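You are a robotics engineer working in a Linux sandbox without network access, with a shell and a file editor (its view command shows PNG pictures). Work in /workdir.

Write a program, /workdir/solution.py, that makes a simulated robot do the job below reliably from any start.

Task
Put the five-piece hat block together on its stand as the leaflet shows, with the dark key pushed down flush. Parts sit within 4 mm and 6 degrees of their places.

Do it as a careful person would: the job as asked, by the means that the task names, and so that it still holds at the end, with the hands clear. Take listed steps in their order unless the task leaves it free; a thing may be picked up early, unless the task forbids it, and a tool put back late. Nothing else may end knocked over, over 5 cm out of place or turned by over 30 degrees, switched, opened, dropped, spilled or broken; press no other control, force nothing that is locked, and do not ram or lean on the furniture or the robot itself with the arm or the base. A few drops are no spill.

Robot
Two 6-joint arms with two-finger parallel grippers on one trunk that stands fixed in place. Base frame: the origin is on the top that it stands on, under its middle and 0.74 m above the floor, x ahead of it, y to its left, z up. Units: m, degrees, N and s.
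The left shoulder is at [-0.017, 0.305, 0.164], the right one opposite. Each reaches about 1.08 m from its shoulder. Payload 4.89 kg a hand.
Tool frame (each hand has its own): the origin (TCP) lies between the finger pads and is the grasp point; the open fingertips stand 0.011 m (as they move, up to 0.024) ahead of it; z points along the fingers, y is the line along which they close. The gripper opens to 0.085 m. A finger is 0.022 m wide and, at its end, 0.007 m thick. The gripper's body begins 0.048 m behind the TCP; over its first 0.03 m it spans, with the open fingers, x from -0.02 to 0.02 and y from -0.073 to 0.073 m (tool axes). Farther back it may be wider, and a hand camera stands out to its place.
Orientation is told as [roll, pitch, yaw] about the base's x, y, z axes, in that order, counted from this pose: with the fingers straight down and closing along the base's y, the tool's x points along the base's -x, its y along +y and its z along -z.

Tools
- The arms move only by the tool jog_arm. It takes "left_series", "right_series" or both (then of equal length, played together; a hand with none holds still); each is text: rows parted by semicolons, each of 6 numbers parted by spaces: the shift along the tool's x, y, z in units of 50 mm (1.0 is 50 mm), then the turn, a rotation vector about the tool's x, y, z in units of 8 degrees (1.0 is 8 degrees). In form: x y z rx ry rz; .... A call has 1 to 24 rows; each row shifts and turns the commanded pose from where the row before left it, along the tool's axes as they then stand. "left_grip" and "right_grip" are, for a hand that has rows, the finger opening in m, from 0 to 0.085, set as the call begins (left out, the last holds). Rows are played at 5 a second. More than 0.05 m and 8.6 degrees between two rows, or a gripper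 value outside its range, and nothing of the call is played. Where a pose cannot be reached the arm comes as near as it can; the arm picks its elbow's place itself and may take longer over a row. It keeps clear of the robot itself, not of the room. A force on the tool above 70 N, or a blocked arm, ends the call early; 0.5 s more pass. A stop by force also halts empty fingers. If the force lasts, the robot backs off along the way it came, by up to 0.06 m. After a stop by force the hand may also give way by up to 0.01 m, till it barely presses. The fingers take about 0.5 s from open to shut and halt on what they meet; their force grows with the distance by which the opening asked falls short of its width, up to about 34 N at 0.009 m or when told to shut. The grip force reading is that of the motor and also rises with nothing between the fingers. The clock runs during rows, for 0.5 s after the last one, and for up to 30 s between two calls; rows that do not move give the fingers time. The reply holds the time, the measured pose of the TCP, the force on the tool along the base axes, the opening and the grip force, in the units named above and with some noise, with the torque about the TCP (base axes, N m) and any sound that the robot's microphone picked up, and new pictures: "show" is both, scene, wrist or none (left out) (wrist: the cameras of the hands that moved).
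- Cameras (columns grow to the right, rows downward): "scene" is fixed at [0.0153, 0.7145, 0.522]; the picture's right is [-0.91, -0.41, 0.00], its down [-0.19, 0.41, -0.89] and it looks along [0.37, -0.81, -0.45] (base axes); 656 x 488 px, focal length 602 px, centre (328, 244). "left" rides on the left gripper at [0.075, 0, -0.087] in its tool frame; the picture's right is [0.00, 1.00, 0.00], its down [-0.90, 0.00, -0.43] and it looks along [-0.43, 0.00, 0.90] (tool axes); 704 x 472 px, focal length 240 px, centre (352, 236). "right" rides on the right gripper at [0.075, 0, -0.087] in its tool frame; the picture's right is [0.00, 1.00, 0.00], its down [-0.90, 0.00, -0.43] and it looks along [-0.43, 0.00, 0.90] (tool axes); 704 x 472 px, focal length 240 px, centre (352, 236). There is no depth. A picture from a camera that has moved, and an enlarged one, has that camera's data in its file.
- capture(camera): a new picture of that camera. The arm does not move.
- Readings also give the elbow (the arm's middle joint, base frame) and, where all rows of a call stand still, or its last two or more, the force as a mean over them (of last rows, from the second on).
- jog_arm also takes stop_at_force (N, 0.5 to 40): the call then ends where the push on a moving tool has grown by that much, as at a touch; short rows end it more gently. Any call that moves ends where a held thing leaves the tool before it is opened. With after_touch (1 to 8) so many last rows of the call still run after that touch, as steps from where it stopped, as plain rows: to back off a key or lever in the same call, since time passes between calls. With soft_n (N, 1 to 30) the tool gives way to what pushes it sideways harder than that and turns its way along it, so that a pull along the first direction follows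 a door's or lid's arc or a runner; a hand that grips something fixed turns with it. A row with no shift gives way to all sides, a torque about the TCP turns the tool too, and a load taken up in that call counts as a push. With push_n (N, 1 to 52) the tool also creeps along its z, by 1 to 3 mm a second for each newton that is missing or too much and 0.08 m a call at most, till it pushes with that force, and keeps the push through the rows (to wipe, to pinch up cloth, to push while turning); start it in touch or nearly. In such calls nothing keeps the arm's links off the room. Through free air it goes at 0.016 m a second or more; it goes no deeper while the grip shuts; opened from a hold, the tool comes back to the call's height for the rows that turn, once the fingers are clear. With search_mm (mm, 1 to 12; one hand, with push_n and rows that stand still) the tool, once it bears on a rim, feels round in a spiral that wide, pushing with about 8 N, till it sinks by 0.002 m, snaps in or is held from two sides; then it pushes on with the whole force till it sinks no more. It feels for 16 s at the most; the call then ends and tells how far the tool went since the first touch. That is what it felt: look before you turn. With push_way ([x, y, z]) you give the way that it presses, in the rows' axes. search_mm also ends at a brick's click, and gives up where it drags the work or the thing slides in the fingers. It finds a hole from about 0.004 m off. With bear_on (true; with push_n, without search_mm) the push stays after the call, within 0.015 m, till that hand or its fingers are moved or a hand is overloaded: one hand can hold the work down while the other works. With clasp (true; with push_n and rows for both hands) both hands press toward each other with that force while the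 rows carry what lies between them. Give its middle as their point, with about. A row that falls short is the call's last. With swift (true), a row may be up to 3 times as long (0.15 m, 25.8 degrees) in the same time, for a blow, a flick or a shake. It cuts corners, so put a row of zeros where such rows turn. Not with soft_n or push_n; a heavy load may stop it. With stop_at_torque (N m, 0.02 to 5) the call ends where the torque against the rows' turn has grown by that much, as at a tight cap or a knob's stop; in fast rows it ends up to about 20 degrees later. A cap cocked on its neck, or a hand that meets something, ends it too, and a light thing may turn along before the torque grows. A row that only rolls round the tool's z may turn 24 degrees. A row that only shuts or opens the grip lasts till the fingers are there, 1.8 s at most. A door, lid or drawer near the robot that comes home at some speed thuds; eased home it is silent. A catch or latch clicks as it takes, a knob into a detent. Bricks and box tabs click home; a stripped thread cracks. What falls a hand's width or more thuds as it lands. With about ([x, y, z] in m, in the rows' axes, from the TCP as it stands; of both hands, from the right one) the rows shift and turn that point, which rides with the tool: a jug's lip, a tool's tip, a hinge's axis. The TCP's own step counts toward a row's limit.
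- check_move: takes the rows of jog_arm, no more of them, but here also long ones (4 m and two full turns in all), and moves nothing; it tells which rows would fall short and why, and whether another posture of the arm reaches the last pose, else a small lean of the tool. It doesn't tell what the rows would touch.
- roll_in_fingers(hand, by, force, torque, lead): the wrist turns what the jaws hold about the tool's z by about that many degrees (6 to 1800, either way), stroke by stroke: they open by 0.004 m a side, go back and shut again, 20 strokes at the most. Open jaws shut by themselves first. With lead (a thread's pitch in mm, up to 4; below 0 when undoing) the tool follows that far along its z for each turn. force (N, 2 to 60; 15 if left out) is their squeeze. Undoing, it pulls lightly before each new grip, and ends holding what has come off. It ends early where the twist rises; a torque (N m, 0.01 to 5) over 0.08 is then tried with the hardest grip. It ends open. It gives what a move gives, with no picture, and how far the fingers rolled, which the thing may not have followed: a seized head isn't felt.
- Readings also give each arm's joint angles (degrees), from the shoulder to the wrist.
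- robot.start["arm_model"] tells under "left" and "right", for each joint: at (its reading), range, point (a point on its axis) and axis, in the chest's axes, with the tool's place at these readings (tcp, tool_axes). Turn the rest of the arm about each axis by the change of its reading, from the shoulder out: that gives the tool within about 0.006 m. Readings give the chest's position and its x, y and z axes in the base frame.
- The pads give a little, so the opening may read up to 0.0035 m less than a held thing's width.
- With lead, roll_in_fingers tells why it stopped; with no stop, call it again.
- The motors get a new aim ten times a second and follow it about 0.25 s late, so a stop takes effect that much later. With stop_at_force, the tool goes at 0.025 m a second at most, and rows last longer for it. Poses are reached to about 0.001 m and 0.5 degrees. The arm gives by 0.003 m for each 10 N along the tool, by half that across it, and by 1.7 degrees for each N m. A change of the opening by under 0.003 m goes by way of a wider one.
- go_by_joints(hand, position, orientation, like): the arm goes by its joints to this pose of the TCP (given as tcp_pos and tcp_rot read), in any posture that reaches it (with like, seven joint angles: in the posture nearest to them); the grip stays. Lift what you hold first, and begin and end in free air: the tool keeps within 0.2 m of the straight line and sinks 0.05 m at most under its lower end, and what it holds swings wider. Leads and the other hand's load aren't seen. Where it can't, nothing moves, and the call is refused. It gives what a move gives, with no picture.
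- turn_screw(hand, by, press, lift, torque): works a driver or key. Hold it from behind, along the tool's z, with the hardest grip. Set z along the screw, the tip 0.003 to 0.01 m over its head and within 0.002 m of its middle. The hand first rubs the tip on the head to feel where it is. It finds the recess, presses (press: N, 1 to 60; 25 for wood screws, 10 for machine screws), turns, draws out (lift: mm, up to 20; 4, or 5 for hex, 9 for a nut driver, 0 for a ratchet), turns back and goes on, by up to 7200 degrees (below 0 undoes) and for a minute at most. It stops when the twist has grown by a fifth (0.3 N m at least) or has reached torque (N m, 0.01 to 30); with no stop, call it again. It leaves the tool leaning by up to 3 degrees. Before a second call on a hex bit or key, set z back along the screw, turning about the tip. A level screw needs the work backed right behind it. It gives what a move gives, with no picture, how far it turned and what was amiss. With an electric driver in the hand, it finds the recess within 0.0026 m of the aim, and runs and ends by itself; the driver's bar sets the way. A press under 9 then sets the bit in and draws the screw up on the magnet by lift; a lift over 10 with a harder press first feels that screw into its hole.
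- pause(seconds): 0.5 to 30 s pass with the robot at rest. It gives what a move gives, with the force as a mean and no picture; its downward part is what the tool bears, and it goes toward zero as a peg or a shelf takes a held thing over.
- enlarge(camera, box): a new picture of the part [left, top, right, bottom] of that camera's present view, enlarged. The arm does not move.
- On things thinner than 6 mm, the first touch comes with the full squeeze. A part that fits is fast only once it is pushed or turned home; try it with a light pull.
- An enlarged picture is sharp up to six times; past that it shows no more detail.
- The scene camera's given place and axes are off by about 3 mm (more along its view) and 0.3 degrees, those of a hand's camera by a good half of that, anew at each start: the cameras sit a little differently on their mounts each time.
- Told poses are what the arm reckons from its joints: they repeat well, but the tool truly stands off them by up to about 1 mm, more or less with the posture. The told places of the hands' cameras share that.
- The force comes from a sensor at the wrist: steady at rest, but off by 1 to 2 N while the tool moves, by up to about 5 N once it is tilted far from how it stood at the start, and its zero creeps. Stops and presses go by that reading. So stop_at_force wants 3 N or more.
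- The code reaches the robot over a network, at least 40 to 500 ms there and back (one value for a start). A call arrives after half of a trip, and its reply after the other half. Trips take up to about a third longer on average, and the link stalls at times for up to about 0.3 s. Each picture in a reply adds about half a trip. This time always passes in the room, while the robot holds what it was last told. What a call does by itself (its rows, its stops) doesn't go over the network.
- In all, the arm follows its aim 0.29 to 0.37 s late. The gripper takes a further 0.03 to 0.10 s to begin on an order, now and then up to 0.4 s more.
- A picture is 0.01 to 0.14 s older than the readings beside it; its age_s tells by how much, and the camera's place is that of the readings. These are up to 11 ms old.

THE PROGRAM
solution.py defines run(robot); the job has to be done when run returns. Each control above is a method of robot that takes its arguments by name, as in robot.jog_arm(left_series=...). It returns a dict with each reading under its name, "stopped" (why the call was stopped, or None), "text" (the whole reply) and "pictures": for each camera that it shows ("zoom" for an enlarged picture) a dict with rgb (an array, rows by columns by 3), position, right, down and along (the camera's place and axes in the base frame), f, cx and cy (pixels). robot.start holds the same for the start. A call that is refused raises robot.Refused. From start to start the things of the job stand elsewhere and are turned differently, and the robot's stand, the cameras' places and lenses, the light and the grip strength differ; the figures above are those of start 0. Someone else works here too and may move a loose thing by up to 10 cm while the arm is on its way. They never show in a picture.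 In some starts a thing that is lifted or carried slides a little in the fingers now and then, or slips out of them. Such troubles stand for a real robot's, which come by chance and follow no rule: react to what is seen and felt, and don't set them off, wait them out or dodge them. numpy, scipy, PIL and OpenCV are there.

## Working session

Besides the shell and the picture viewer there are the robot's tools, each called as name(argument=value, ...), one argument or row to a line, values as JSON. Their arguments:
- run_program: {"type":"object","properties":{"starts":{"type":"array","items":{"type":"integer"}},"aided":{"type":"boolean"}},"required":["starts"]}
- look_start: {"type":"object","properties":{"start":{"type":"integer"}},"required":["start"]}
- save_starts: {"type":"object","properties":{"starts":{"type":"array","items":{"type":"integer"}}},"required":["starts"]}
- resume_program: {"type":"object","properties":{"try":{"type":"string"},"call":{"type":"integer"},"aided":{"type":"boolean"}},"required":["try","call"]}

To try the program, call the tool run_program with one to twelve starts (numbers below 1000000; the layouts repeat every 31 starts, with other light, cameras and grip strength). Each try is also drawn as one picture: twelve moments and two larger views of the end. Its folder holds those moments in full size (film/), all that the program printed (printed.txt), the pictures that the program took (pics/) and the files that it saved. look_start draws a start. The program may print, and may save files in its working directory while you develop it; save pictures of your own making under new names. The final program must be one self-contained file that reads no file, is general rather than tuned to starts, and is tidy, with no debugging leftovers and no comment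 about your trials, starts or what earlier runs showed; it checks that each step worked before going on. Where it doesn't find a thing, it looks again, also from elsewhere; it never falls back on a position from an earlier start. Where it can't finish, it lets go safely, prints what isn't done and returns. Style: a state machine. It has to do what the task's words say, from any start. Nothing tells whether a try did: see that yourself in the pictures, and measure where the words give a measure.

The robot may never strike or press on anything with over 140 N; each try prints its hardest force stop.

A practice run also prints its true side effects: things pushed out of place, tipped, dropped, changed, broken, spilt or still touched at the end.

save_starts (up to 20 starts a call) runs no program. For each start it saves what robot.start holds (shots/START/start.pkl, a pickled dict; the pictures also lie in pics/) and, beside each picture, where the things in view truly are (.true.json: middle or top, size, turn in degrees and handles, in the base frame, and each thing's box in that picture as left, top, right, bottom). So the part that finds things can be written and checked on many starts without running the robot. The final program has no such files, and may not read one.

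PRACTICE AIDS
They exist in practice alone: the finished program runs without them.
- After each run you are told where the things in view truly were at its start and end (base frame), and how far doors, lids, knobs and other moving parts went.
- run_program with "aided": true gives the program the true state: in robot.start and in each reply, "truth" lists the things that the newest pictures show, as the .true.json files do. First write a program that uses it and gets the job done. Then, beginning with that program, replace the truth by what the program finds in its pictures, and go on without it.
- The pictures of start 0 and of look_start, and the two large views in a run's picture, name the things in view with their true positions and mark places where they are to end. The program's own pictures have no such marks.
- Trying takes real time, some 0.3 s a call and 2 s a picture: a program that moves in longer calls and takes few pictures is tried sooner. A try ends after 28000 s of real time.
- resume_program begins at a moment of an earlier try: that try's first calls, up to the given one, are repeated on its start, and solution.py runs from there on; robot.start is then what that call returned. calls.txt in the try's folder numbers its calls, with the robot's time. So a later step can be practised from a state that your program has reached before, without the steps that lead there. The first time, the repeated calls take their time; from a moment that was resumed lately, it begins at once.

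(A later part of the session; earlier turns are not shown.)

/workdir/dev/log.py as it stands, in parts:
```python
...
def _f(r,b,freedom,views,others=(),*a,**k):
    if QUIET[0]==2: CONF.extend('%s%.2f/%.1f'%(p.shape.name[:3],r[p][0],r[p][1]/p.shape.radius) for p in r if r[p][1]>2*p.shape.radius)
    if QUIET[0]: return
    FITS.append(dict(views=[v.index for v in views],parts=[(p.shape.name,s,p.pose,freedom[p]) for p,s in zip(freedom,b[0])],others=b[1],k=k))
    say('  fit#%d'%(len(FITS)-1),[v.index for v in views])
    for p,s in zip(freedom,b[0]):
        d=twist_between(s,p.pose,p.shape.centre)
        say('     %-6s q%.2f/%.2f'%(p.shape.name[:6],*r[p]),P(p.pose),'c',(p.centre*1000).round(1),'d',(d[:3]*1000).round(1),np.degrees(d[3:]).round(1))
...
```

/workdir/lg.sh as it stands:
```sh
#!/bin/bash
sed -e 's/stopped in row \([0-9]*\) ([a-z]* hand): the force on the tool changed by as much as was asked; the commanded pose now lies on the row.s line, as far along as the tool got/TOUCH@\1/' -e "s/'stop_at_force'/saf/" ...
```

```bash
cd /workdir && sed -i "s/others=b\[1\],k=k))/others=b[1],k={n:v for n,v in k.items() if n!='riders'}))/" dev/log.py && ./lg.sh 018_start0 | cut -c1-230 | grep -v '^ search' | head -230
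```

```text
== find real 0s cpu 1s
 at call 43
== choose real 201s cpu 42s
 plan left peg 12 ('seat', '(314.3 98.7 61.0|180.0 -0.3 112.0)', '(287.1 -42.4 6.0|0.0 -0.0 89.8)', 'cost 0.5', 0.041999999999999996) 0.7s
== prepare real 202s cpu 43s
 fit#0 [13, 14]
 peg q0.70/0.22 (313.0 97.8 1.5|-0.2 0.0 112.5) d [-1.4 -1. -2.1] [-0.2 -0.3 0.5]
 confirm#1 True sta0.73/7.6 col0.84/4.1 col0.62/5.6 peg0.53/4.4
 plan left peg 12 ('seat', '(312.8 97.8 58.9|179.8 0.1 135.4)', '(287.1 -42.4 6.0|0.0 0.0 -0.2)', 'cost 0.2', 0.041999999999999996) 0.6s
== approach real 238s cpu 44s
 play left 3 {} grip 0.042 -> None tcp [330.4 68.6 86.7] miss [0. 0. 0.] F [-0.2 -0.5 0.5] w 0.0416
 fit#2 [16]
 peg q0.62/0.11 (313.6 97.7 1.6|-0.0 -0.3 15.4) d [ 0.6 -0.1 0.1] [-0. -0.1 0. ]
 at call 61
== take real 251s cpu 45s
 play left 12 {saf: 6} -> None tcp [313.5 97.9 58.8] miss [ 0.2 0.2 -0.2] F [-0.4 -1.1 0.6] w 0.0416
 play left 1 {} grip 0.020 -> None tcp [313.9 96.9 59.9] miss [0. 0. 0.9] F [-0.2 -0.6 -0.4] w 0.0197
 play left 3 {} grip 0.000 -> None tcp [313.9 96.9 59.9] miss [0. 0. 0.] F [-0.3 -1. -0.1] w 0.0159
== carry real 266s cpu 45s
 at call 69
== put real 271s cpu 45s
 fit#3 [17]
 peg q0.55/0.08 (287.0 -42.0 63.2|0.5 -1.9 -0.5) d [ 0. -0.3 -1.8] [ 0.8 -1.7 0. ]
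 stand q0.79/1.24 (286.4 -42.7 0.0|0.0 0.0 0.1) d [-0.7 -0.3 0. ] [ 0. -0. 0.3]
 play left 5 {saf: 6} -> None tcp [287.9 -43. 98.6] miss [ 0.1 -0.2 0.5] F [-0.4 -1.2 -0.2] w 0.0159
 fit#4 [18]
 peg q0.55/0.08 (286.3 -42.6 37.7|1.0 0.2 0.0) d [ 0. -0.4 -0.8] [ 0.7 0.1 -0. ]
 stand q0.78/1.08 (286.3 -42.9 0.0|0.0 0.0 -0.1) d [-0.1 -0.2 0. ] [ 0. -0. -0.2]
 play left 1 {saf: 8} -> None tcp [287.7 -42.8 99. ] miss [ 0. -0.7 0.1] F [-0.5 -0.6 0. ] w 0.0159
 play left 2 {saf: 8} -> None tcp [287.4 -41.7 93.5] miss [-0.3 0.4 -0.4] F [-0.7 -1.2 -0.7] w 0.0159
 play left 18 {saf: 6, 'soft_n': 4} -> TOUCH@18 tcp [288.5 -42.3 65.5] miss [-0.1 -0.1 6.6] F [-0.2 -0.2 0.9] w 0.0159
== release real 300s cpu 46s
 play left 3 {} grip 0.028 -> None tcp [288.4 -42.3 65.5] miss [-0.1 0. 0. ] F [-0.5 -0.7 -0.2] w 0.0281
== check real 306s cpu 46s
 play left 3 {} grip 0.085 -> None tcp [289.6 -40.5 135. ] miss [ 0. 0. -0.3] F [-0.1 -0.3 0. ] w 0.085
 fit#5 [19, 20]
 stand q0.80/3.01 (285.5 -43.3 0.0|0.0 0.0 0.1) d [-0.8 -0.4 0. ] [-0. -0. 0.2]
 peg q0.54/0.15 (285.9 -42.8 5.9|0.1 -0.3 0.2) d [-1.4 0.1 -0.1] [ 0. -0. 0.2]
 confirm#6 True sta0.69/10.8 lon0.58/4.1 lon0.62/3.7 pie0.56/4.0 sho0.70/6.6 key0.48/3.7 peg0.49/3.3
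 at call 97
== choose real 332s cpu 47s
 plan left collar 1 ('seat', '(297.7 148.5 42.8|179.1 0.3 179.1)', '(285.5 -43.3 24.0|0.0 0.0 0.1)', 'cost 0.8', 0.038) 0.1s
== prepare real 332s cpu 47s
 fit#7 [22, 23]
 collar q0.62/2.97 (298.8 234.5 10.4|0.4 0.0 -0.4) d [-0.3 -1.5 0.6] [-0.6 0.4 0.4]
 confirm#8 True col0.81/7.2 col0.58/13.6
 plan left collar 1 ('seat', '(298.2 147.2 44.3|179.6 -0.0 179.6)', '(285.5 -43.3 24.0|0.0 0.0 0.1)', 'cost 0.7', 0.038) 0.1s
== approach real 365s cpu 48s
 play left 3 {} grip 0.038 -> None tcp [314. 231. 185.3] miss [0. 0. 0.] F [ 0.5 -0.7 0.6] w 0.0381
 fit#9 [25]
 collar q0.64/1.22 (298.9 233.9 10.5|0.6 -0.5 -0.9) d [-0. -0.6 0.1] [ 0.3 -0.6 -0.5]
 at call 115
== take real 380s cpu 48s
 play left 12 {saf: 6} -> None tcp [297.3 146.5 44.7] miss [ 0.1 -0. 0.7] F [ 0.3 -0.9 0.6] w 0.0381
 play left 1 {} grip 0.016 -> None tcp [297.3 146.6 43.5] miss [ 0. 0. -0.1] F [-0.5 -1.3 0.2] w 0.0159
 play left 3 {} grip 0.000 -> None tcp [297.3 146.6 43.5] miss [0. 0. 0.] F [ 0.2 -1.1 0.5] w 0.0127
== carry real 396s cpu 48s
 play left 17 {} -> stopped in row 2 (left hand): the held thing left the tool; the commanded pose is now the measured one tcp [297.7 146.8 89.7] miss [ 11.9 277. -18.3] F [ 0.6 -1.4 -0.1] w 0.0
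 call 123 joints [ 27.9 -8.4 138.7 130.5 90.9 27. ]
!! Setback: the left arm was stopped on its way: stopped in row 2 (left hand): the held thing left the tool; the commanded pose is now the measured one
 at call 123
== recover real 397s cpu 48s
!! The collar is not where it was.
 play left 3 {} grip 0.012 -> None tcp [297.7 146.8 89.8] miss [0. 0. 0.] F [ 0.7 -1. -0.3] w 0.0119
 play left 3 {} grip 0.085 -> None tcp [297.1 145.6 159.4] miss [ 0.2 0. -0.1] F [ 0.2 -0.9 0.7] w 0.085
== review real 405s cpu 48s
!! The collar is not where it was.
 confirm#10 False lea0.88/3.6 sta0.66/41.4 lon0.69/23.4 lon0.72/27.4 pie0.76/17.4 col0.64/8.7 col0.14/10.0 sho0.76/23.6 sho0.73/16.8 key0.61/22.9 peg0.57/12.7
== find real 439s cpu 50s
 at call 155
== choose real 482s cpu 53s
 plan left collar 1 ('seat', '(300.1 146.4 43.0|179.6 0.0 -179.9)', '(285.5 -43.3 24.0|0.0 0.0 0.1)', 'cost 0.7', 0.038) 0.1s
== prepare real 482s cpu 53s
 fit#11 [34, 35]
 collar q0.61/2.95 (299.6 234.0 10.8|0.1 -0.2 0.8) d [-0.4 0.4 1.5] [-0.4 -0.1 0.7]
 confirm#12 True sta0.60/9.4 lon0.71/2.8 pie0.48/2.3 col0.74/5.4 col0.57/12.7 sho0.65/5.2 peg0.45/2.9
 plan left collar 1 ('seat', '(300.7 147.0 45.1|-179.9 -0.2 0.8)', '(285.5 -43.3 24.0|0.0 0.0 0.1)', 'cost 0.6', 0.038) 0.1s
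== approach real 524s cpu 54s
 play left 3 {} grip 0.038 -> None tcp [316.1 237.7 163.5] miss [0. 0. 0.] F [ 0.5 -1.3 0.2] w 0.0381
 fit#13 [37]
 collar q0.65/1.20 (298.9 234.0 10.7|0.4 0.3 0.9) d [-0.6 -0.1 -0.1] [0.4 0.4 0.2]
 at call 175
== take real 544s cpu 54s
 play left 12 {saf: 6} -> None tcp [300.5 146.9 43. ] miss [-0. 0.2 -1.4] F [ 0.1 -0.6 0.4] w 0.0381
 play left 1 {} grip 0.016 -> None tcp [300.7 146. 44.5] miss [-0.2 0. -0.1] F [ 0.6 -0.8 0.4] w 0.0159
 play left 3 {} grip 0.000 -> None tcp [300.7 146. 44.6] miss [0. 0. 0.1] F [ 0.1 -0.8 1.2] w 0.0127
== carry real 561s cpu 54s
!! Setback: the collar slipped out
 at call 182
== recover real 561s cpu 54s
 play left 2 {} -> stopped in row 1 (left hand): the held thing left the tool; the commanded pose is now the measured one tcp [300.7 147.2 90.4] miss [ 0.2 -0.1 0.3] F [ 0.2 -0.9 0.1] w 0.0
 call 183 joints [ 27.5 -8.1 138. 129.6 90.7 -151.3]
!! The collar is not where it was.
 play left 3 {} grip 0.012 -> None tcp [300.7 147.2 90.3] miss [ 0. 0. -0.1] F [ 0.3 -1.3 0.3] w 0.0119
 play left 3 {} grip 0.085 -> None tcp [300.4 145.9 160.3] miss [ 0.1 -0.1 -0.1] F [-0.2 -0.6 0.2] w 0.085
== review real 569s cpu 54s
!! The collar is not where it was.
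 confirm#14 False lea0.90/3.3 sta0.68/38.0 lon0.66/20.3 lon0.68/27.6 pie0.77/17.5 col0.64/9.9 col0.24/9.3 sho0.76/22.6 sho0.79/16.3 key0.63/26.2 peg0.56/12.4
== find real 611s cpu 56s
 at call 213
== choose real 648s cpu 59s
 plan left collar 1 ('seat', '(300.6 149.0 43.9|179.9 0.3 -178.7)', '(285.5 -43.3 24.0|0.0 0.0 0.1)', 'cost 0.7', 0.038) 0.1s
== prepare real 648s cpu 59s
 fit#15 [46, 47]
 collar q0.62/2.92 (297.9 235.6 10.7|0.5 -0.1 1.3) d [-0.9 -0.6 1.1] [0.4 0.3 0. ]
 confirm#16 True col0.78/7.3 col0.57/12.6
 plan left collar 1 ('seat', '(299.8 148.3 44.4|-179.5 -0.1 1.3)', '(285.5 -43.3 24.0|0.0 0.0 0.1)', 'cost 0.6', 0.038) 0.1s
== approach real 685s cpu 60s
 play left 3 {} grip 0.038 -> None tcp [342.6 177.8 189. ] miss [ 0. 0. -0.1] F [ 1. -0.1 0.5] w 0.0381
 fit#17 [49]
 collar q0.65/1.22 (297.6 236.5 10.7|0.6 0.3 2.0) d [-0.2 1. -0.1] [0. 0.4 0.8]
 at call 232
== take real 696s cpu 60s
 play left 12 {saf: 6} -> None tcp [300.3 148.7 44.5] miss [-0.6 -0.6 0.3] F [-0.1 -0.9 0.7] w 0.0381
 play left 1 {} grip 0.016 -> None tcp [301.2 149.3 43.4] miss [ 0.4 -0.7 -0.1] F [ 0. -0.8 0. ] w 0.0159
 play left 3 {} grip 0.000 -> None tcp [301.1 149.3 43.3] miss [-0.1 0. -0.1] F [-0.2 -0.9 -0.4] w 0.0127
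== carry real 711s cpu 60s
 at call 240
== put real 719s cpu 60s
 fit#18 [50]
 collar q0.62/0.78 (285.3 -43.6 71.0|0.4 -0.6 0.5) d [-0.6 -0.1 -2.4] [-0. -0.5 0.3]
 stand q0.75/0.80 (286.5 -42.3 0.1|0.0 0.0 -0.2) d [1. 1. 0.] [ 0. 0. -0.3]
 play left 6 {saf: 6} -> None tcp [ 286.2 -129. 75.8] miss [-0.6 0.2 -0.1] F [ 0.5 -0.7 0. ] w 0.0127
 fit#19 [51]
 collar q0.62/0.78 (285.8 -42.5 39.7|-0.5 0.4 -0.5) d [-0.3 -0. 0.4] [-0.1 -0. -0. ]
 stand q0.67/0.51 (286.0 -42.2 0.1|0.0 0.0 -0.3) d [-0.5 0.1 0. ] [ 0. 0. -0.1]
 play left 1 {saf: 8} -> None tcp [ 286.7 -128.9 76.1] miss [0.3 0.1 0.7] F [ 0.3 -1.2 -0.5] w 0.0127
 play left 2 {saf: 8} -> None tcp [ 286.6 -129.3 67.3] miss [ 0.2 -0.3 -1.1] F [ 0.9 -0.8 -0.2] w 0.0127
 play left 9 {saf: 6, 'soft_n': 4} -> TOUCH@8 tcp [ 286.9 -129.4 58.8] miss [-0.3 -0.4 7.4] F [ 0.1 -1.2 0. ] w 0.0127
== release real 751s cpu 62s
 play left 3 {} grip 0.025 -> None tcp [ 286.9 -129.5 58.8] miss [ 0. -0.1 0. ] F [ 0.4 -0.4 0.4] w 0.0251
== check real 755s cpu 62s
 play left 3 {} grip 0.085 -> None tcp [ 286.9 -129.6 128.7] miss [-0.1 0.1 0. ] F [ 0.1 -1.3 -0.5] w 0.085
 fit#20 [52, 53]
 stand q0.72/2.55 (285.1 -42.7 0.1|0.0 0.0 0.4) d [-0.9 -0.6 0. ] [ 0. -0. 0.7]
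 peg q0.56/0.15 (285.6 -42.2 5.7|0.1 -0.3 -0.1) d [-0.8 -0.6 -0.2] [0. 0. 0.1]
 collar q0.65/2.45 (285.7 -42.9 23.7|0.1 -0.0 0.1) d [-0.8 -0.4 -0.3] [-0. 0.1 0.3]
 confirm#21 True sta0.62/9.2 lon0.71/3.4 lon0.67/2.0 pie0.68/4.4 col0.47/10.8 sho0.71/6.4 key0.44/5.3 peg0.51/3.2
 at call 267
== choose real 776s cpu 63s
 plan right short piece 2 ('seat', '(178.5 -259.9 106.6|179.7 -9.5 -56.1)', '(285.1 -42.7 30.1|-0.0 -0.0 -179.6)', 'cost 2.7', 0.069) 0.1s
== prepare real 776s cpu 63s
 fit#22 [55, 56]
 short q0.85/0.54 (211.1 -309.5 6.8|-0.3 -0.1 123.9) d [-0.9 0.1 -5.6] [-0. -0.7 0. ]
 confirm#23 True sta0.55/4.7 lon0.60/6.4 pie0.74/4.0 col0.45/5.9 sho0.73/3.8 sho0.68/5.1 key0.60/7.4 peg0.34/3.2
 plan right short piece 2 ('seat', '(177.1 -259.8 101.0|-179.7 -9.9 -56.2)', '(285.1 -42.7 30.1|-0.0 -0.0 -179.6)', 'cost 2.7', 0.069) 0.1s
== approach real 805s cpu 64s
 play right 3 {} grip 0.069 -> None tcp [ 176.3 -253.2 176.2] miss [ 0. 0. -0.1] F [-0.5 0.1 0.3] w 0.0691
 fit#24 [58]
 short q0.69/0.20 (209.7 -310.8 6.9|-0.1 -0.2 123.9) d [-1.2 -1.2 0.2] [-0.1 0.2 -0. ]
 at call 284
== take real 815s cpu 64s
 play right 12 {saf: 6} -> None tcp [ 175.8 -260.4 100.6] miss [-0.3 0.5 -0.6] F [-0.4 0.2 -0.4] w 0.0691
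 play right 1 {} grip 0.047 -> None tcp [ 176.1 -260.2 100.9] miss [-0.2 1.1 0.4] F [ 0. -0.1 -0.4] w 0.0473
 play right 3 {} grip 0.000 -> None tcp [ 176.1 -260.5 101. ] miss [ 0. -0.3 0.1] F [-0.1 0.1 -0.5] w 0.0432
== carry real 828s cpu 64s
 at call 293
== put real 836s cpu 64s
 fit#25 [59]
 short q0.71/0.22 (291.8 -42.7 82.4|0.2 0.2 -179.8) d [ 0.4 -0.2 1.2] [-0.2 -0. 0.1]
 stand q0.64/2.44 (286.1 -43.0 0.1|0.0 0.0 0.1) d [ 1. -0.3 -0. ] [ 0. 0. -0.3]
 play right 5 {saf: 6} -> None tcp [229.6 -43.1 148.6] miss [-0.3 -0.2 -0.2] F [-0.6 0.1 -0.5] w 0.0432
 fit#26 [60]
 short q0.70/0.22 (291.4 -43.0 56.2|-0.2 0.2 -179.7) d [ 0.5 -0.1 -0. ] [ 0. -0.2 0.1]
 stand q0.61/2.36 (286.4 -43.2 0.1|0.0 0.0 0.1) d [ 0.2 -0.2 -0. ] [0. 0. 0.]
 play right 1 {saf: 8} -> None tcp [230.5 -42.9 148.4] miss [ 0.7 0. -0.4] F [-0.1 0. -1.6] w 0.0432
 play right 6 {saf: 8} -> None tcp [229.3 -42. 125.7] miss [ 0.5 0.9 -0.1] F [-0.5 -0.3 -0.7] w 0.0432
 play right 2 {saf: 8} -> None tcp [224.1 -42.8 125.8] miss [-0.4 0.1 -0. ] F [ 0.4 0.4 -1.3] w 0.0432
 play right 6 {saf: 6, 'soft_n': 4} -> TOUCH@4 tcp [225.3 -42.3 123. ] miss [-0.1 0.2 7.7] F [-0.7 -0.1 0.3] w 0.0432
== release real 864s cpu 65s
 play right 3 {} grip 0.055 -> None tcp [225.3 -42.3 123. ] miss [0. 0. 0.] F [-0.6 0. 0. ] w 0.0551
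== check real 867s cpu 65s
 play right 3 {} grip 0.085 -> None tcp [214.6 -42.1 192.4] miss [ 0.1 0.1 -0.2] F [ 0.1 0.1 -0.2] w 0.085
 fit#27 [61, 62]
 stand q0.74/2.14 (286.0 -42.4 0.1|0.0 0.0 0.4) d [-0.4 0.8 -0. ] [0. 0. 0.3]
 peg q0.56/0.15 (286.5 -42.1 5.7|0.1 -0.2 -0.6) d [-0.3 0.6 -0. ] [-0. 0. -0.2]
 collar q0.66/2.22 (286.6 -43.0 23.9|-0.1 -0.1 -0.2) d [-0.3 0.5 0.2] [-0.2 -0.1 -0. ]
 short q0.82/0.69 (285.9 -42.7 29.8|-0.1 -0.3 179.8) d [-0.5 0.1 -0.3] [ 0.2 -0. 0.2]
 confirm#28 True sta0.67/5.4 col0.57/6.7 col0.57/8.9 sho0.78/6.5 peg0.43/3.3
 at call 325
== choose real 885s cpu 66s
 plan right short piece 1 ('seat', '(385.8 -405.5 103.6|-179.5 -0.7 121.3)', '(286.0 -42.4 30.1|0.0 0.0 0.4)', 'cost 2.2', 0.069) 0.1s
== prepare real 885s cpu 66s
 fit#29 [64, 65]
 short q0.88/0.56 (418.2 -455.3 6.6|-0.3 -0.0 121.5) d [ 2.3 -0.8 -2.7] [-0.1 -0.9 0.2]
 confirm#30 True lon0.64/5.2 pie0.78/2.3 sho0.78/5.3 key0.70/2.2
 plan right short piece 1 ('seat', '(387.6 -406.1 100.9|179.7 -0.0 121.5)', '(286.0 -42.4 30.1|0.0 0.0 0.4)', 'cost 1.9', 0.069) 0.1s
== approach real 903s cpu 67s
 play right 3 {} grip 0.069 -> None tcp [ 436.6 -360.4 133.7] miss [ 0. 0.1 -1.3] F [ 0.7 0.9 -0.9] w 0.0691
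 fit#31 [67]
 short q0.86/0.23 (419.1 -456.1 7.2|-0.2 0.3 121.5) d [ 0.7 -0.5 0.2] [-0.3 -0.2 0. ]
 at call 342
== take real 910s cpu 67s
 play right 12 {saf: 6} -> None tcp [ 387.9 -406.6 101. ] miss [-0.3 -0.1 -0.2] F [-0.6 0.4 -0.1] w 0.0691
 play right 1 {} grip 0.047 -> None tcp [ 388.1 -406.5 101. ] miss [0. 0.1 0. ] F [ 0.3 0.3 -0.5] w 0.0473
 play right 3 {} grip 0.000 -> None tcp [ 387.9 -406.6 101.3] miss [-0.2 -0.1 0.3] F [ 0.4 0.2 -0.3] w 0.0432
== carry real 918s cpu 67s
 at call 354
== put real 937s cpu 67s
 fit#32 [68]
 short q0.76/0.19 (281.0 -42.6 81.1|0.1 -0.1 0.2) d [-0. -0. 1.] [ 0.1 -0.2 0. ]
 stand q0.73/1.79 (286.5 -42.4 0.1|0.0 0.0 -0.0) d [ 0.5 0.1 -0. ] [-0. 0. -0.4]
 play right 5 {saf: 6} -> None tcp [340.1 -42.1 149.3] miss [ 0.4 -0.1 -0.1] F [ 0.3 0.4 -1. ] w 0.0432
 fit#33 [69]
 short q0.81/0.19 (282.5 -42.5 55.8|0.1 -0.4 0.2) d [ 0.1 -0. 0.1] [ 0. -0.2 -0. ]
 stand q0.73/1.73 (286.5 -42.0 0.1|0.0 0.0 -0.1) d [ 0.1 0.3 -0. ] [-0. 0. -0.1]
 play right 1 {saf: 8} -> None tcp [339.9 -41.4 149.2] miss [ 0. 0.3 -0.2] F [-0.4 0.8 -0.9] w 0.0432
 play right 6 {saf: 8} -> None tcp [341.2 -41.9 126.3] miss [ 0.4 -0.2 -0.1] F [ 0.1 0.4 -1.1] w 0.0432
 play right 2 {saf: 8} -> None tcp [345.5 -40.9 126.5] miss [0.4 0.8 0.1] F [ 0. 0.3 -1.2] w 0.0432
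 play right 6 {saf: 6, 'soft_n': 4} -> TOUCH@4 tcp [345. -41.4 123.3] miss [-0.4 0.1 7.6] F [0.5 0.3 0.2] w 0.0432
== release real 960s cpu 68s
 play right 3 {} grip 0.055 -> None tcp [344.9 -41.4 123.3] miss [-0.1 0. 0. ] F [0.1 0.3 0.3] w 0.0551
== check real 963s cpu 68s
 play right 3 {} grip 0.085 -> None tcp [345.7 -41. 193. ] miss [ 0.2 0.2 -0.2] F [-0.1 0. -0.7] w 0.085
 fit#34 [70, 71]
 stand q0.74/2.16 (286.3 -41.8 0.1|0.0 0.0 0.4) d [-0.2 0.2 0. ] [0. 0. 0.5]
 peg q0.45/0.11 (286.7 -41.7 5.6|0.1 -0.2 -1.1) d [-0.4 -0. -0.1] [-0. 0. 0.]
 collar q0.63/1.96 (286.9 -42.3 23.9|-0.2 -0.0 -0.1) d [-0.2 0.3 -0. ] [-0.1 0. 0.7]
 short q0.80/0.71 (286.3 -42.2 30.0|-0.1 -0.2 179.7) d [-0.2 -0.3 0.1] [-0. -0.1 0.4]
 short q0.79/0.70 (286.7 -41.2 30.0|0.0 -0.1 -0.3) d [-0.2 0.3 -0.2] [-0. 0.2 -0.1]
 confirm#35 True sta0.64/7.9 pie0.61/3.5 col0.78/8.6 col0.48/7.8 sho0.73/6.2 sho0.74/5.0
 at call 385
== choose real 979s cpu 69s
 plan right long piece 2 ('seat', '(321.2 -249.7 100.6|179.5 -0.1 173.3)', '(286.4 -41.8 30.1|0.0 0.0 0.4)', 'cost 0.7', 0.082) 0.1s
== prepare real 979s cpu 69s
 fit#36 [73, 74]
 long p q0.82/0.84 (314.0 -298.7 6.7|0.4 0.2 -6.8) d [-1.1 -0.1 -4.5] [-0.1 0. -0.1]
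 confirm#37 True sta0.71/3.4 lon0.73/4.3 lon0.69/6.4 pie0.76/7.0 col0.54/3.6 key0.60/6.9
 plan right long piece 2 ('seat', '(320.1 -249.7 96.0|179.6 -0.2 173.2)', '(286.4 -41.8 30.1|0.0 0.0 0.4)', 'cost 0.7', 0.082) 0.1s
== approach real 995s cpu 70s
```

View /workdir/runs/018_start0/film.png

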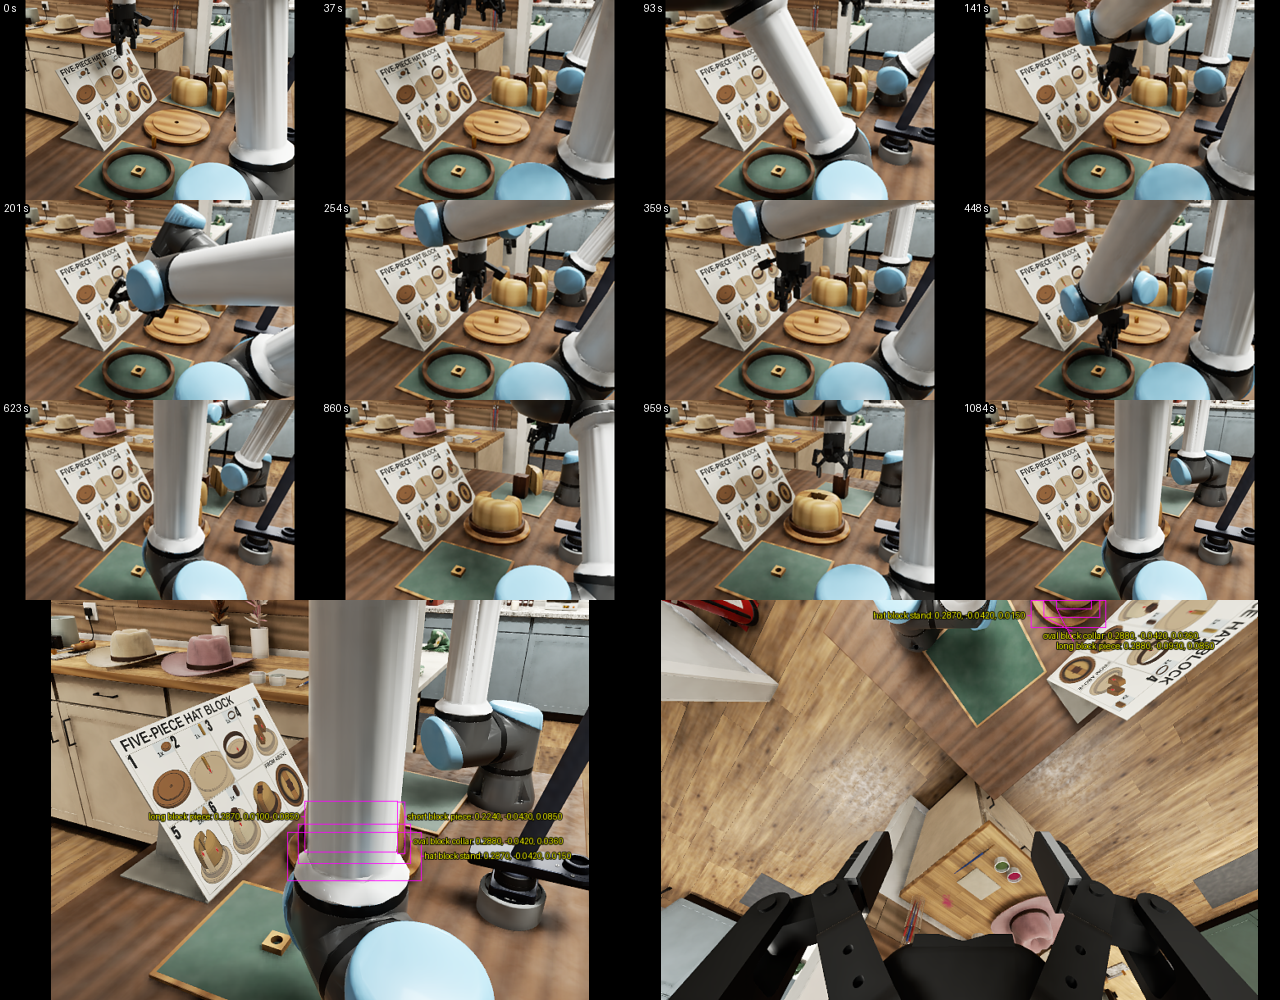

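```bash
cd /workdir && ./lg.sh 018_start0 | cut -c1-210 | grep -v '^ search' | tail -n +231 | head -130
```

```text
 play right 3 {} grip 0.082 -> None tcp [ 344.8 -145.7 162.5] miss [0. 0. 0.] F [ 0.5 0.7 -1.9] w 0.0824
 fit#38 [76]
 long p q0.81/0.40 (317.7 -298.1 6.8|0.4 -0.1 -6.7) d [3.4 0.7 0.1] [-0. -0.3 0.1]
 at call 402
== take real 1005s cpu 70s
 play right 12 {saf: 6} -> None tcp [ 324.6 -249.4 96.2] miss [ 1.3 -0.4 0.1] F [0.1 0.1 0.3] w 0.0824
 play right 1 {} grip 0.060 -> None tcp [ 322.5 -249.4 95. ] miss [0. 0. 0.] F [ 0. 0. -0.1] w 0.0605
 play right 3 {} grip 0.000 -> None tcp [ 322.5 -249.3 95.2] miss [0. 0.1 0.2] F [ 0.3 0.6 -0.2] w 0.0551
== carry real 1014s cpu 70s
 at call 412
== put real 1024s cpu 70s
 SLID [-0.5 3.5 10.7] [ 5.9 0.3 -0.1] 0.4s
 fit#39 [77]
 long p q0.66/0.35 (286.5 -21.9 76.5|-6.2 0.6 0.7) d [-0.4 -0. 1.3] [-0.6 0.4 -0. ]
 stand q0.70/1.19 (288.1 -40.3 0.1|0.0 0.0 0.5) d [ 1.8 1.5 -0. ] [-0. -0. 0.]
 play right 5 {saf: 6} -> None tcp [286.6 12.4 152.2] miss [ 0.2 -0. -0.8] F [-0.5 0.4 -3.1] w 0.0529
 fit#40 [78]
 long p q0.63/0.35 (288.0 -32.2 55.4|0.0 0.0 0.4) d [-0.1 0.1 -0.3] [ 0.2 0.1 -0.1]
 stand q0.71/1.43 (287.8 -40.4 0.1|0.0 0.0 0.4) d [-0.3 -0.2 -0. ] [-0. -0. -0.]
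 play right 1 {saf: 8} -> None tcp [286.4 12.6 152.7] miss [ 0.3 0.3 -0.7] F [-0.5 0.2 -3.3] w 0.0529
 play right 3 {saf: 8} -> None tcp [286.2 4. 148.5] miss [ 0. -0.7 0.1] F [-0.6 1.4 -2.9] w 0.0529
 play right 15 {saf: 6, 'soft_n': 4} -> TOUCH@14 tcp [287.4 5.5 127.3] miss [ 0.7 -0.4 7.9] F [-0.5 0. -2.1] w 0.0529
== release real 1051s cpu 71s
 play right 3 {} grip 0.065 -> None tcp [287.4 5.5 127.3] miss [0. 0. 0.] F [-0.2 0. -0.1] w 0.0656
== check real 1054s cpu 71s
 play right 3 {} grip 0.085 -> None tcp [286.7 -2. 196.9] miss [ 0.1 0. -0.1] F [-0.2 0.2 -0.6] w 0.085
 fit#41 [79, 80]
 stand q0.78/1.55 (287.2 -41.2 0.0|0.0 0.0 0.2) d [-0.6 -0.7 -0. ] [ 0. 0. -0.2]
 peg q0.46/0.08 (287.6 -40.8 5.6|0.1 -0.2 -1.1) d [-0.5 -0.4 0. ] [ 0. 0. -0.]
 collar q0.70/1.33 (287.9 -41.0 23.8|-0.1 0.1 -0.3) d [-0.4 -0. -0.1] [ 0.1 0.1 -0.2]
 short q0.76/0.43 (287.2 -41.2 30.1|-0.2 -0.2 -179.9) d [-0.5 -0.9 0.1] [ 0.1 -0. 0.4]
 short q0.85/0.54 (287.7 -41.3 30.1|0.1 -0.1 0.4) d [-0.4 -0.8 0.1] [0. 0. 0.6]
 long p q0.74/0.76 (287.8 -40.2 30.2|0.2 0.1 0.3) d [-1. -1.1 0.2] [ 0. 0.1 -0. ]
 confirm#42 True sta0.65/5.9 lon0.55/3.3 lon0.69/2.0 pie0.59/4.5 col0.80/7.3 col0.54/5.4 sho0.72/3.4 key0.64/5.8
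 at call 438
== choose real 1071s cpu 72s
 plan right long piece 1 None 0.1s
 plan left long piece 1 None 0.1s
 plan right long piece 1 None 0.1s
 plan left long piece 1 ('seat', '(210.0 -464.4 97.9|179.5 -9.6 -60.1)', '(287.2 -41.2 30.0|-0.0 -0.0 -179.8)', 'cost 3.2', 0.082) 0.1s
== prepare real 1071s cpu 73s
 fit#43 [82, 83]
 long p q0.83/1.19 (254.0 -444.4 9.6|-0.1 -0.1 120.1) d [ 0.2 -3.5 0.4] [ 0.1 -0.6 0.3]
 confirm#44 True lon0.76/4.3 pie0.82/5.5 key0.57/7.5
 plan left long piece 1 ('seat', '(209.8 -467.9 98.3|-179.9 -9.9 -59.9)', '(287.2 -41.2 30.0|-0.0 -0.0 -179.8)', 'cost 3.5', 0.082) 0.1s
== approach real 1102s cpu 74s
 play left 3 {} grip 0.082 -> None tcp [ 239.8 -454.2 183.1] miss [0. 0. 0.] F [ 0.6 -0.9 0.1] w 0.0824
 fit#45 [85]
 long p q0.85/0.40 (252.6 -443.6 9.6|0.1 -0.3 120.1) d [-1.2 0.8 0.1] [0. 0.2 0. ]
 at call 457
== take real 1123s cpu 74s
 play left 17 {saf: 6} -> None tcp [ 208.4 -468. 98.1] miss [-0.2 -0.9 -0.4] F [0.3 0.1 0.5] w 0.0824
 play left 1 {} grip 0.060 -> None tcp [ 207.9 -467.4 98.2] miss [0. 0. 0.] F [ 0.4 -0.2 0. ] w 0.0605
 play left 3 {} grip 0.000 -> None tcp [ 207.9 -467.3 98.5] miss [0. 0.1 0.3] F [ 0.6 -1.1 0. ] w 0.0543
== carry real 1136s cpu 74s
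!! Setback: the long piece slipped out
 at call 464
== recover real 1136s cpu 74s
!! The long piece is not where it was.
 play left 3 {} grip 0.049 -> None tcp [ 237.7 -468.5 138.5] miss [-0.7 -0.6 1.9] F [ 1.1 0.1 -0.4] w 0.05
 play left 3 {} grip 0.085 -> None tcp [ 233.3 -457.1 201.2] miss [0. 0. 0.] F [ 0.7 -0.7 0.4] w 0.0848
== review real 1145s cpu 74s
!! The long piece is not where it was.
 confirm#46 False lea0.86/4.4 sta0.56/21.6 lon0.71/19.1 lon0.24/13.3 pie0.74/20.5 col0.72/10.9 col0.58/26.4 sho0.73/20.6 sho0.69/22.3 key0.61/25.5 peg0.41/9.4
== find real 1175s cpu 77s
 at call 494
== choose real 1212s cpu 80s
 plan right long piece 1 None 0.0s
 plan left long piece 1 None 0.1s
 plan right long piece 1 None 0.0s
 plan left long piece 1 ('seat', '(235.3 -467.2 98.7|-179.9 10.0 122.3)', '(287.2 -41.2 30.0|-0.0 -0.0 -179.8)', 'cost 2.0', 0.082) 0.1s
== prepare real 1213s cpu 80s
 fit#47 [94, 95]
 long p q0.83/1.18 (279.8 -442.7 9.3|-0.2 -0.1 122.4) d [ 1.2 -0.8 -0.8] [ 0.2 -0.2 0.2]
 confirm#48 True sta0.50/4.8 lon0.65/5.7 lon0.75/4.1 pie0.87/6.6 col0.54/5.0 sho0.71/6.0 sho0.39/5.2 key0.59/9.9 peg0.34/3.2
 plan left long piece 1 ('seat', '(236.4 -468.1 98.0|179.8 9.9 122.4)', '(287.2 -41.2 30.0|-0.0 -0.0 -179.8)', 'cost 1.9', 0.082) 0.1s
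== approach real 1229s cpu 81s
 play left 3 {} grip 0.082 -> None tcp [ 203.1 -386.1 215.4] miss [0. 0. 0.1] F [0.5 0.2 0.2] w 0.0848
 fit#49 [97]
 long p q0.77/0.43 (278.9 -443.8 9.3|-0.1 -0.0 122.4) d [-0.9 -0.9 0.1] [-0.2 0. -0.1]
 at call 508
== take real 1238s cpu 81s
 play left 12 {saf: 6} -> None tcp [ 235.7 -468.8 98.5] miss [0.2 0. 0.5] F [ 0.5 -0.4 0.3] w 0.0848
 play left 1 {} grip 0.060 -> None tcp [ 235.9 -469. 98.3] miss [ 0. 0. -0.1] F [ 0.5 -0.6 -0.2] w 0.0599
 play left 3 {} grip 0.000 -> None tcp [ 235.4 -469.2 98.5] miss [-0.5 -0.2 0.2] F [ 2.3 -0.3 0.4] w 0.0548
== carry real 1249s cpu 81s
 at call 518
== put real 1261s cpu 81s
 SLID [ 0.7 -4.2 8.3] [-6.8 1. 0.2] 0.5s
 fit#50 [98]
 long p q0.64/0.36 (285.0 -60.0 77.3|-7.0 -1.4 -178.5) d [ 0. -0. -1.4] [0.1 0.3 0.1]
 stand q0.74/1.60 (285.5 -43.6 0.0|0.0 0.0 0.3) d [-1.7 -2.4 0. ] [ 0. -0. 0.1]
 play left 5 {saf: 6} -> None tcp [282.8 -96.5 154.8] miss [-0. -0. 0.4] F [ 1.3 -0.9 -3. ] w 0.0524
 fit#51 [99]
 long p q0.65/0.36 (285.7 -51.9 55.9|0.1 0.1 -179.8) d [-0. -0.1 -0.4] [ 0. -0.1 -0. ]
 stand q0.77/1.34 (285.3 -43.6 0.1|0.0 0.0 0.3) d [-0.2 -0.1 0. ] [ 0. -0. 0.]
 play left 1 {saf: 8} -> None tcp [282.7 -96.4 154.7] miss [-0. 0.1 -0.1] F [ 0.8 -1.2 -3. ] w 0.0524
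 play left 3 {saf: 8} -> None tcp [283.1 -89.1 149.8] miss [ 0.4 -0.2 -0. ] F [ 0.9 -0.2 -2.7] w 0.0524
 play left 16 {saf: 6, 'soft_n': 4} -> TOUCH@15 tcp [283.3 -89.4 129.1] miss [-0.1 -0.2 8.6] F [ 0.6 -0.2 -2.6] w 0.0524
== release real 1290s cpu 83s
 play left 3 {} grip 0.064 -> None tcp [283.3 -89.4 129. ] miss [ 0. 0. -0.1] F [0. 0. 0.9] w 0.0648
== check real 1294s cpu 83s
 play left 3 {} grip 0.085 -> None tcp [269.5 -81.3 197.2] miss [ 0.7 0.4 -0.2] F [ 0. -0.6 0.2] w 0.0848
 fit#52 [100, 101]
 stand q0.75/1.20 (285.6 -43.5 0.0|0.0 0.0 0.3) d [ 0.3 0.2 -0. ] [ 0. -0. -0.]
 peg q0.34/0.07 (285.9 -43.1 5.6|0.1 -0.2 -1.1) d [0.1 0.2 0. ] [ 0. 0. -0.]
 collar q0.65/0.66 (286.3 -43.3 23.9|-0.1 0.0 0.0) d [0.3 0.1 0.1] [ 0. -0. 0.2]
 short q0.84/0.18 (285.5 -43.3 30.4|-0.2 -0.2 -179.8) d [0.1 0.3 0.3] [-0. 0. 0.]
 short q0.82/0.47 (286.0 -43.5 29.9|0.2 -0.1 1.3) d [ 0.2 1. -0.1] [ 0.1 -0. 0.8]
 long p q0.71/0.82 (286.1 -42.4 30.2|0.2 0.1 0.4) d [0.1 0.3 0. ] [0. 0. 0.]
 long p q0.75/0.65 (286.2 -43.7 30.1|-0.0 0.2 -179.3) d [0.3 0.6 0.5] [-0.4 -0. 0.1]
 confirm#53 True sta0.65/5.3 lon0.50/3.5 lon0.68/3.7 pie0.63/5.6 col0.81/3.1 col0.59/5.9 sho0.56/2.1 sho0.69/3.6 key0.60/10.0
 at call 545
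== choose real 1313s cpu 84s
 plan right key 1 ('seat', '(280.0 -339.0 101.7|179.8 -0.2 -97.2)', '(285.6 -43.5 30.0|0.0 0.0 0.3)', 'cost 1.7', 0.085) 0.1s
== prepare real 1313s cpu 84s
 fit#54 [103, 104]
 key q0.79/1.05 (282.0 -338.4 5.3|0.2 -0.4 -6.7) d [ 1.7 0.6 -2. ] [ 0.3 -0.6 0.5]
 confirm#55 True pie0.56/6.4 key0.71/10.0
 plan right key 1 ('seat', '(281.4 -338.6 99.7|179.6 -0.2 83.3)', '(285.6 -43.5 30.0|0.0 0.0 0.3)', 'cost 1.7', 0.085) 0.1s
== approach real 1343s cpu 85s
 play right 3 {} grip 0.085 -> None tcp [ 246.3 -261.3 136.8] miss [0. 0. 0.] F [-0.5 -0.3 -0.6] w 0.085
 fit#56 [106]
 key q0.70/0.47 (283.1 -341.5 5.7|-0.3 -0.2 -6.8) d [ 1.3 -2.6 0.4] [-0.4 0.2 -0.1]
 at call 564
== take real 1357s cpu 85s
 play right 12 {saf: 6} -> None tcp [ 283.1 -341.2 100.3] miss [ 0.3 -0.3 0.2] F [-0.4 -0.6 -0.1] w 0.085
 play right 1 {} grip 0.067 -> None tcp [ 283.1 -341.2 100.3] miss [0. 0. 0.] F [ 0. 0.2 -0.1] w 0.0672
 play right 3 {} grip 0.000 -> None tcp [ 283. -341.1 100.4] miss [-0.1 0.1 0.1] F [-0.1 -0.2 -0.2] w 0.0629
== carry real 1368s cpu 85s
```

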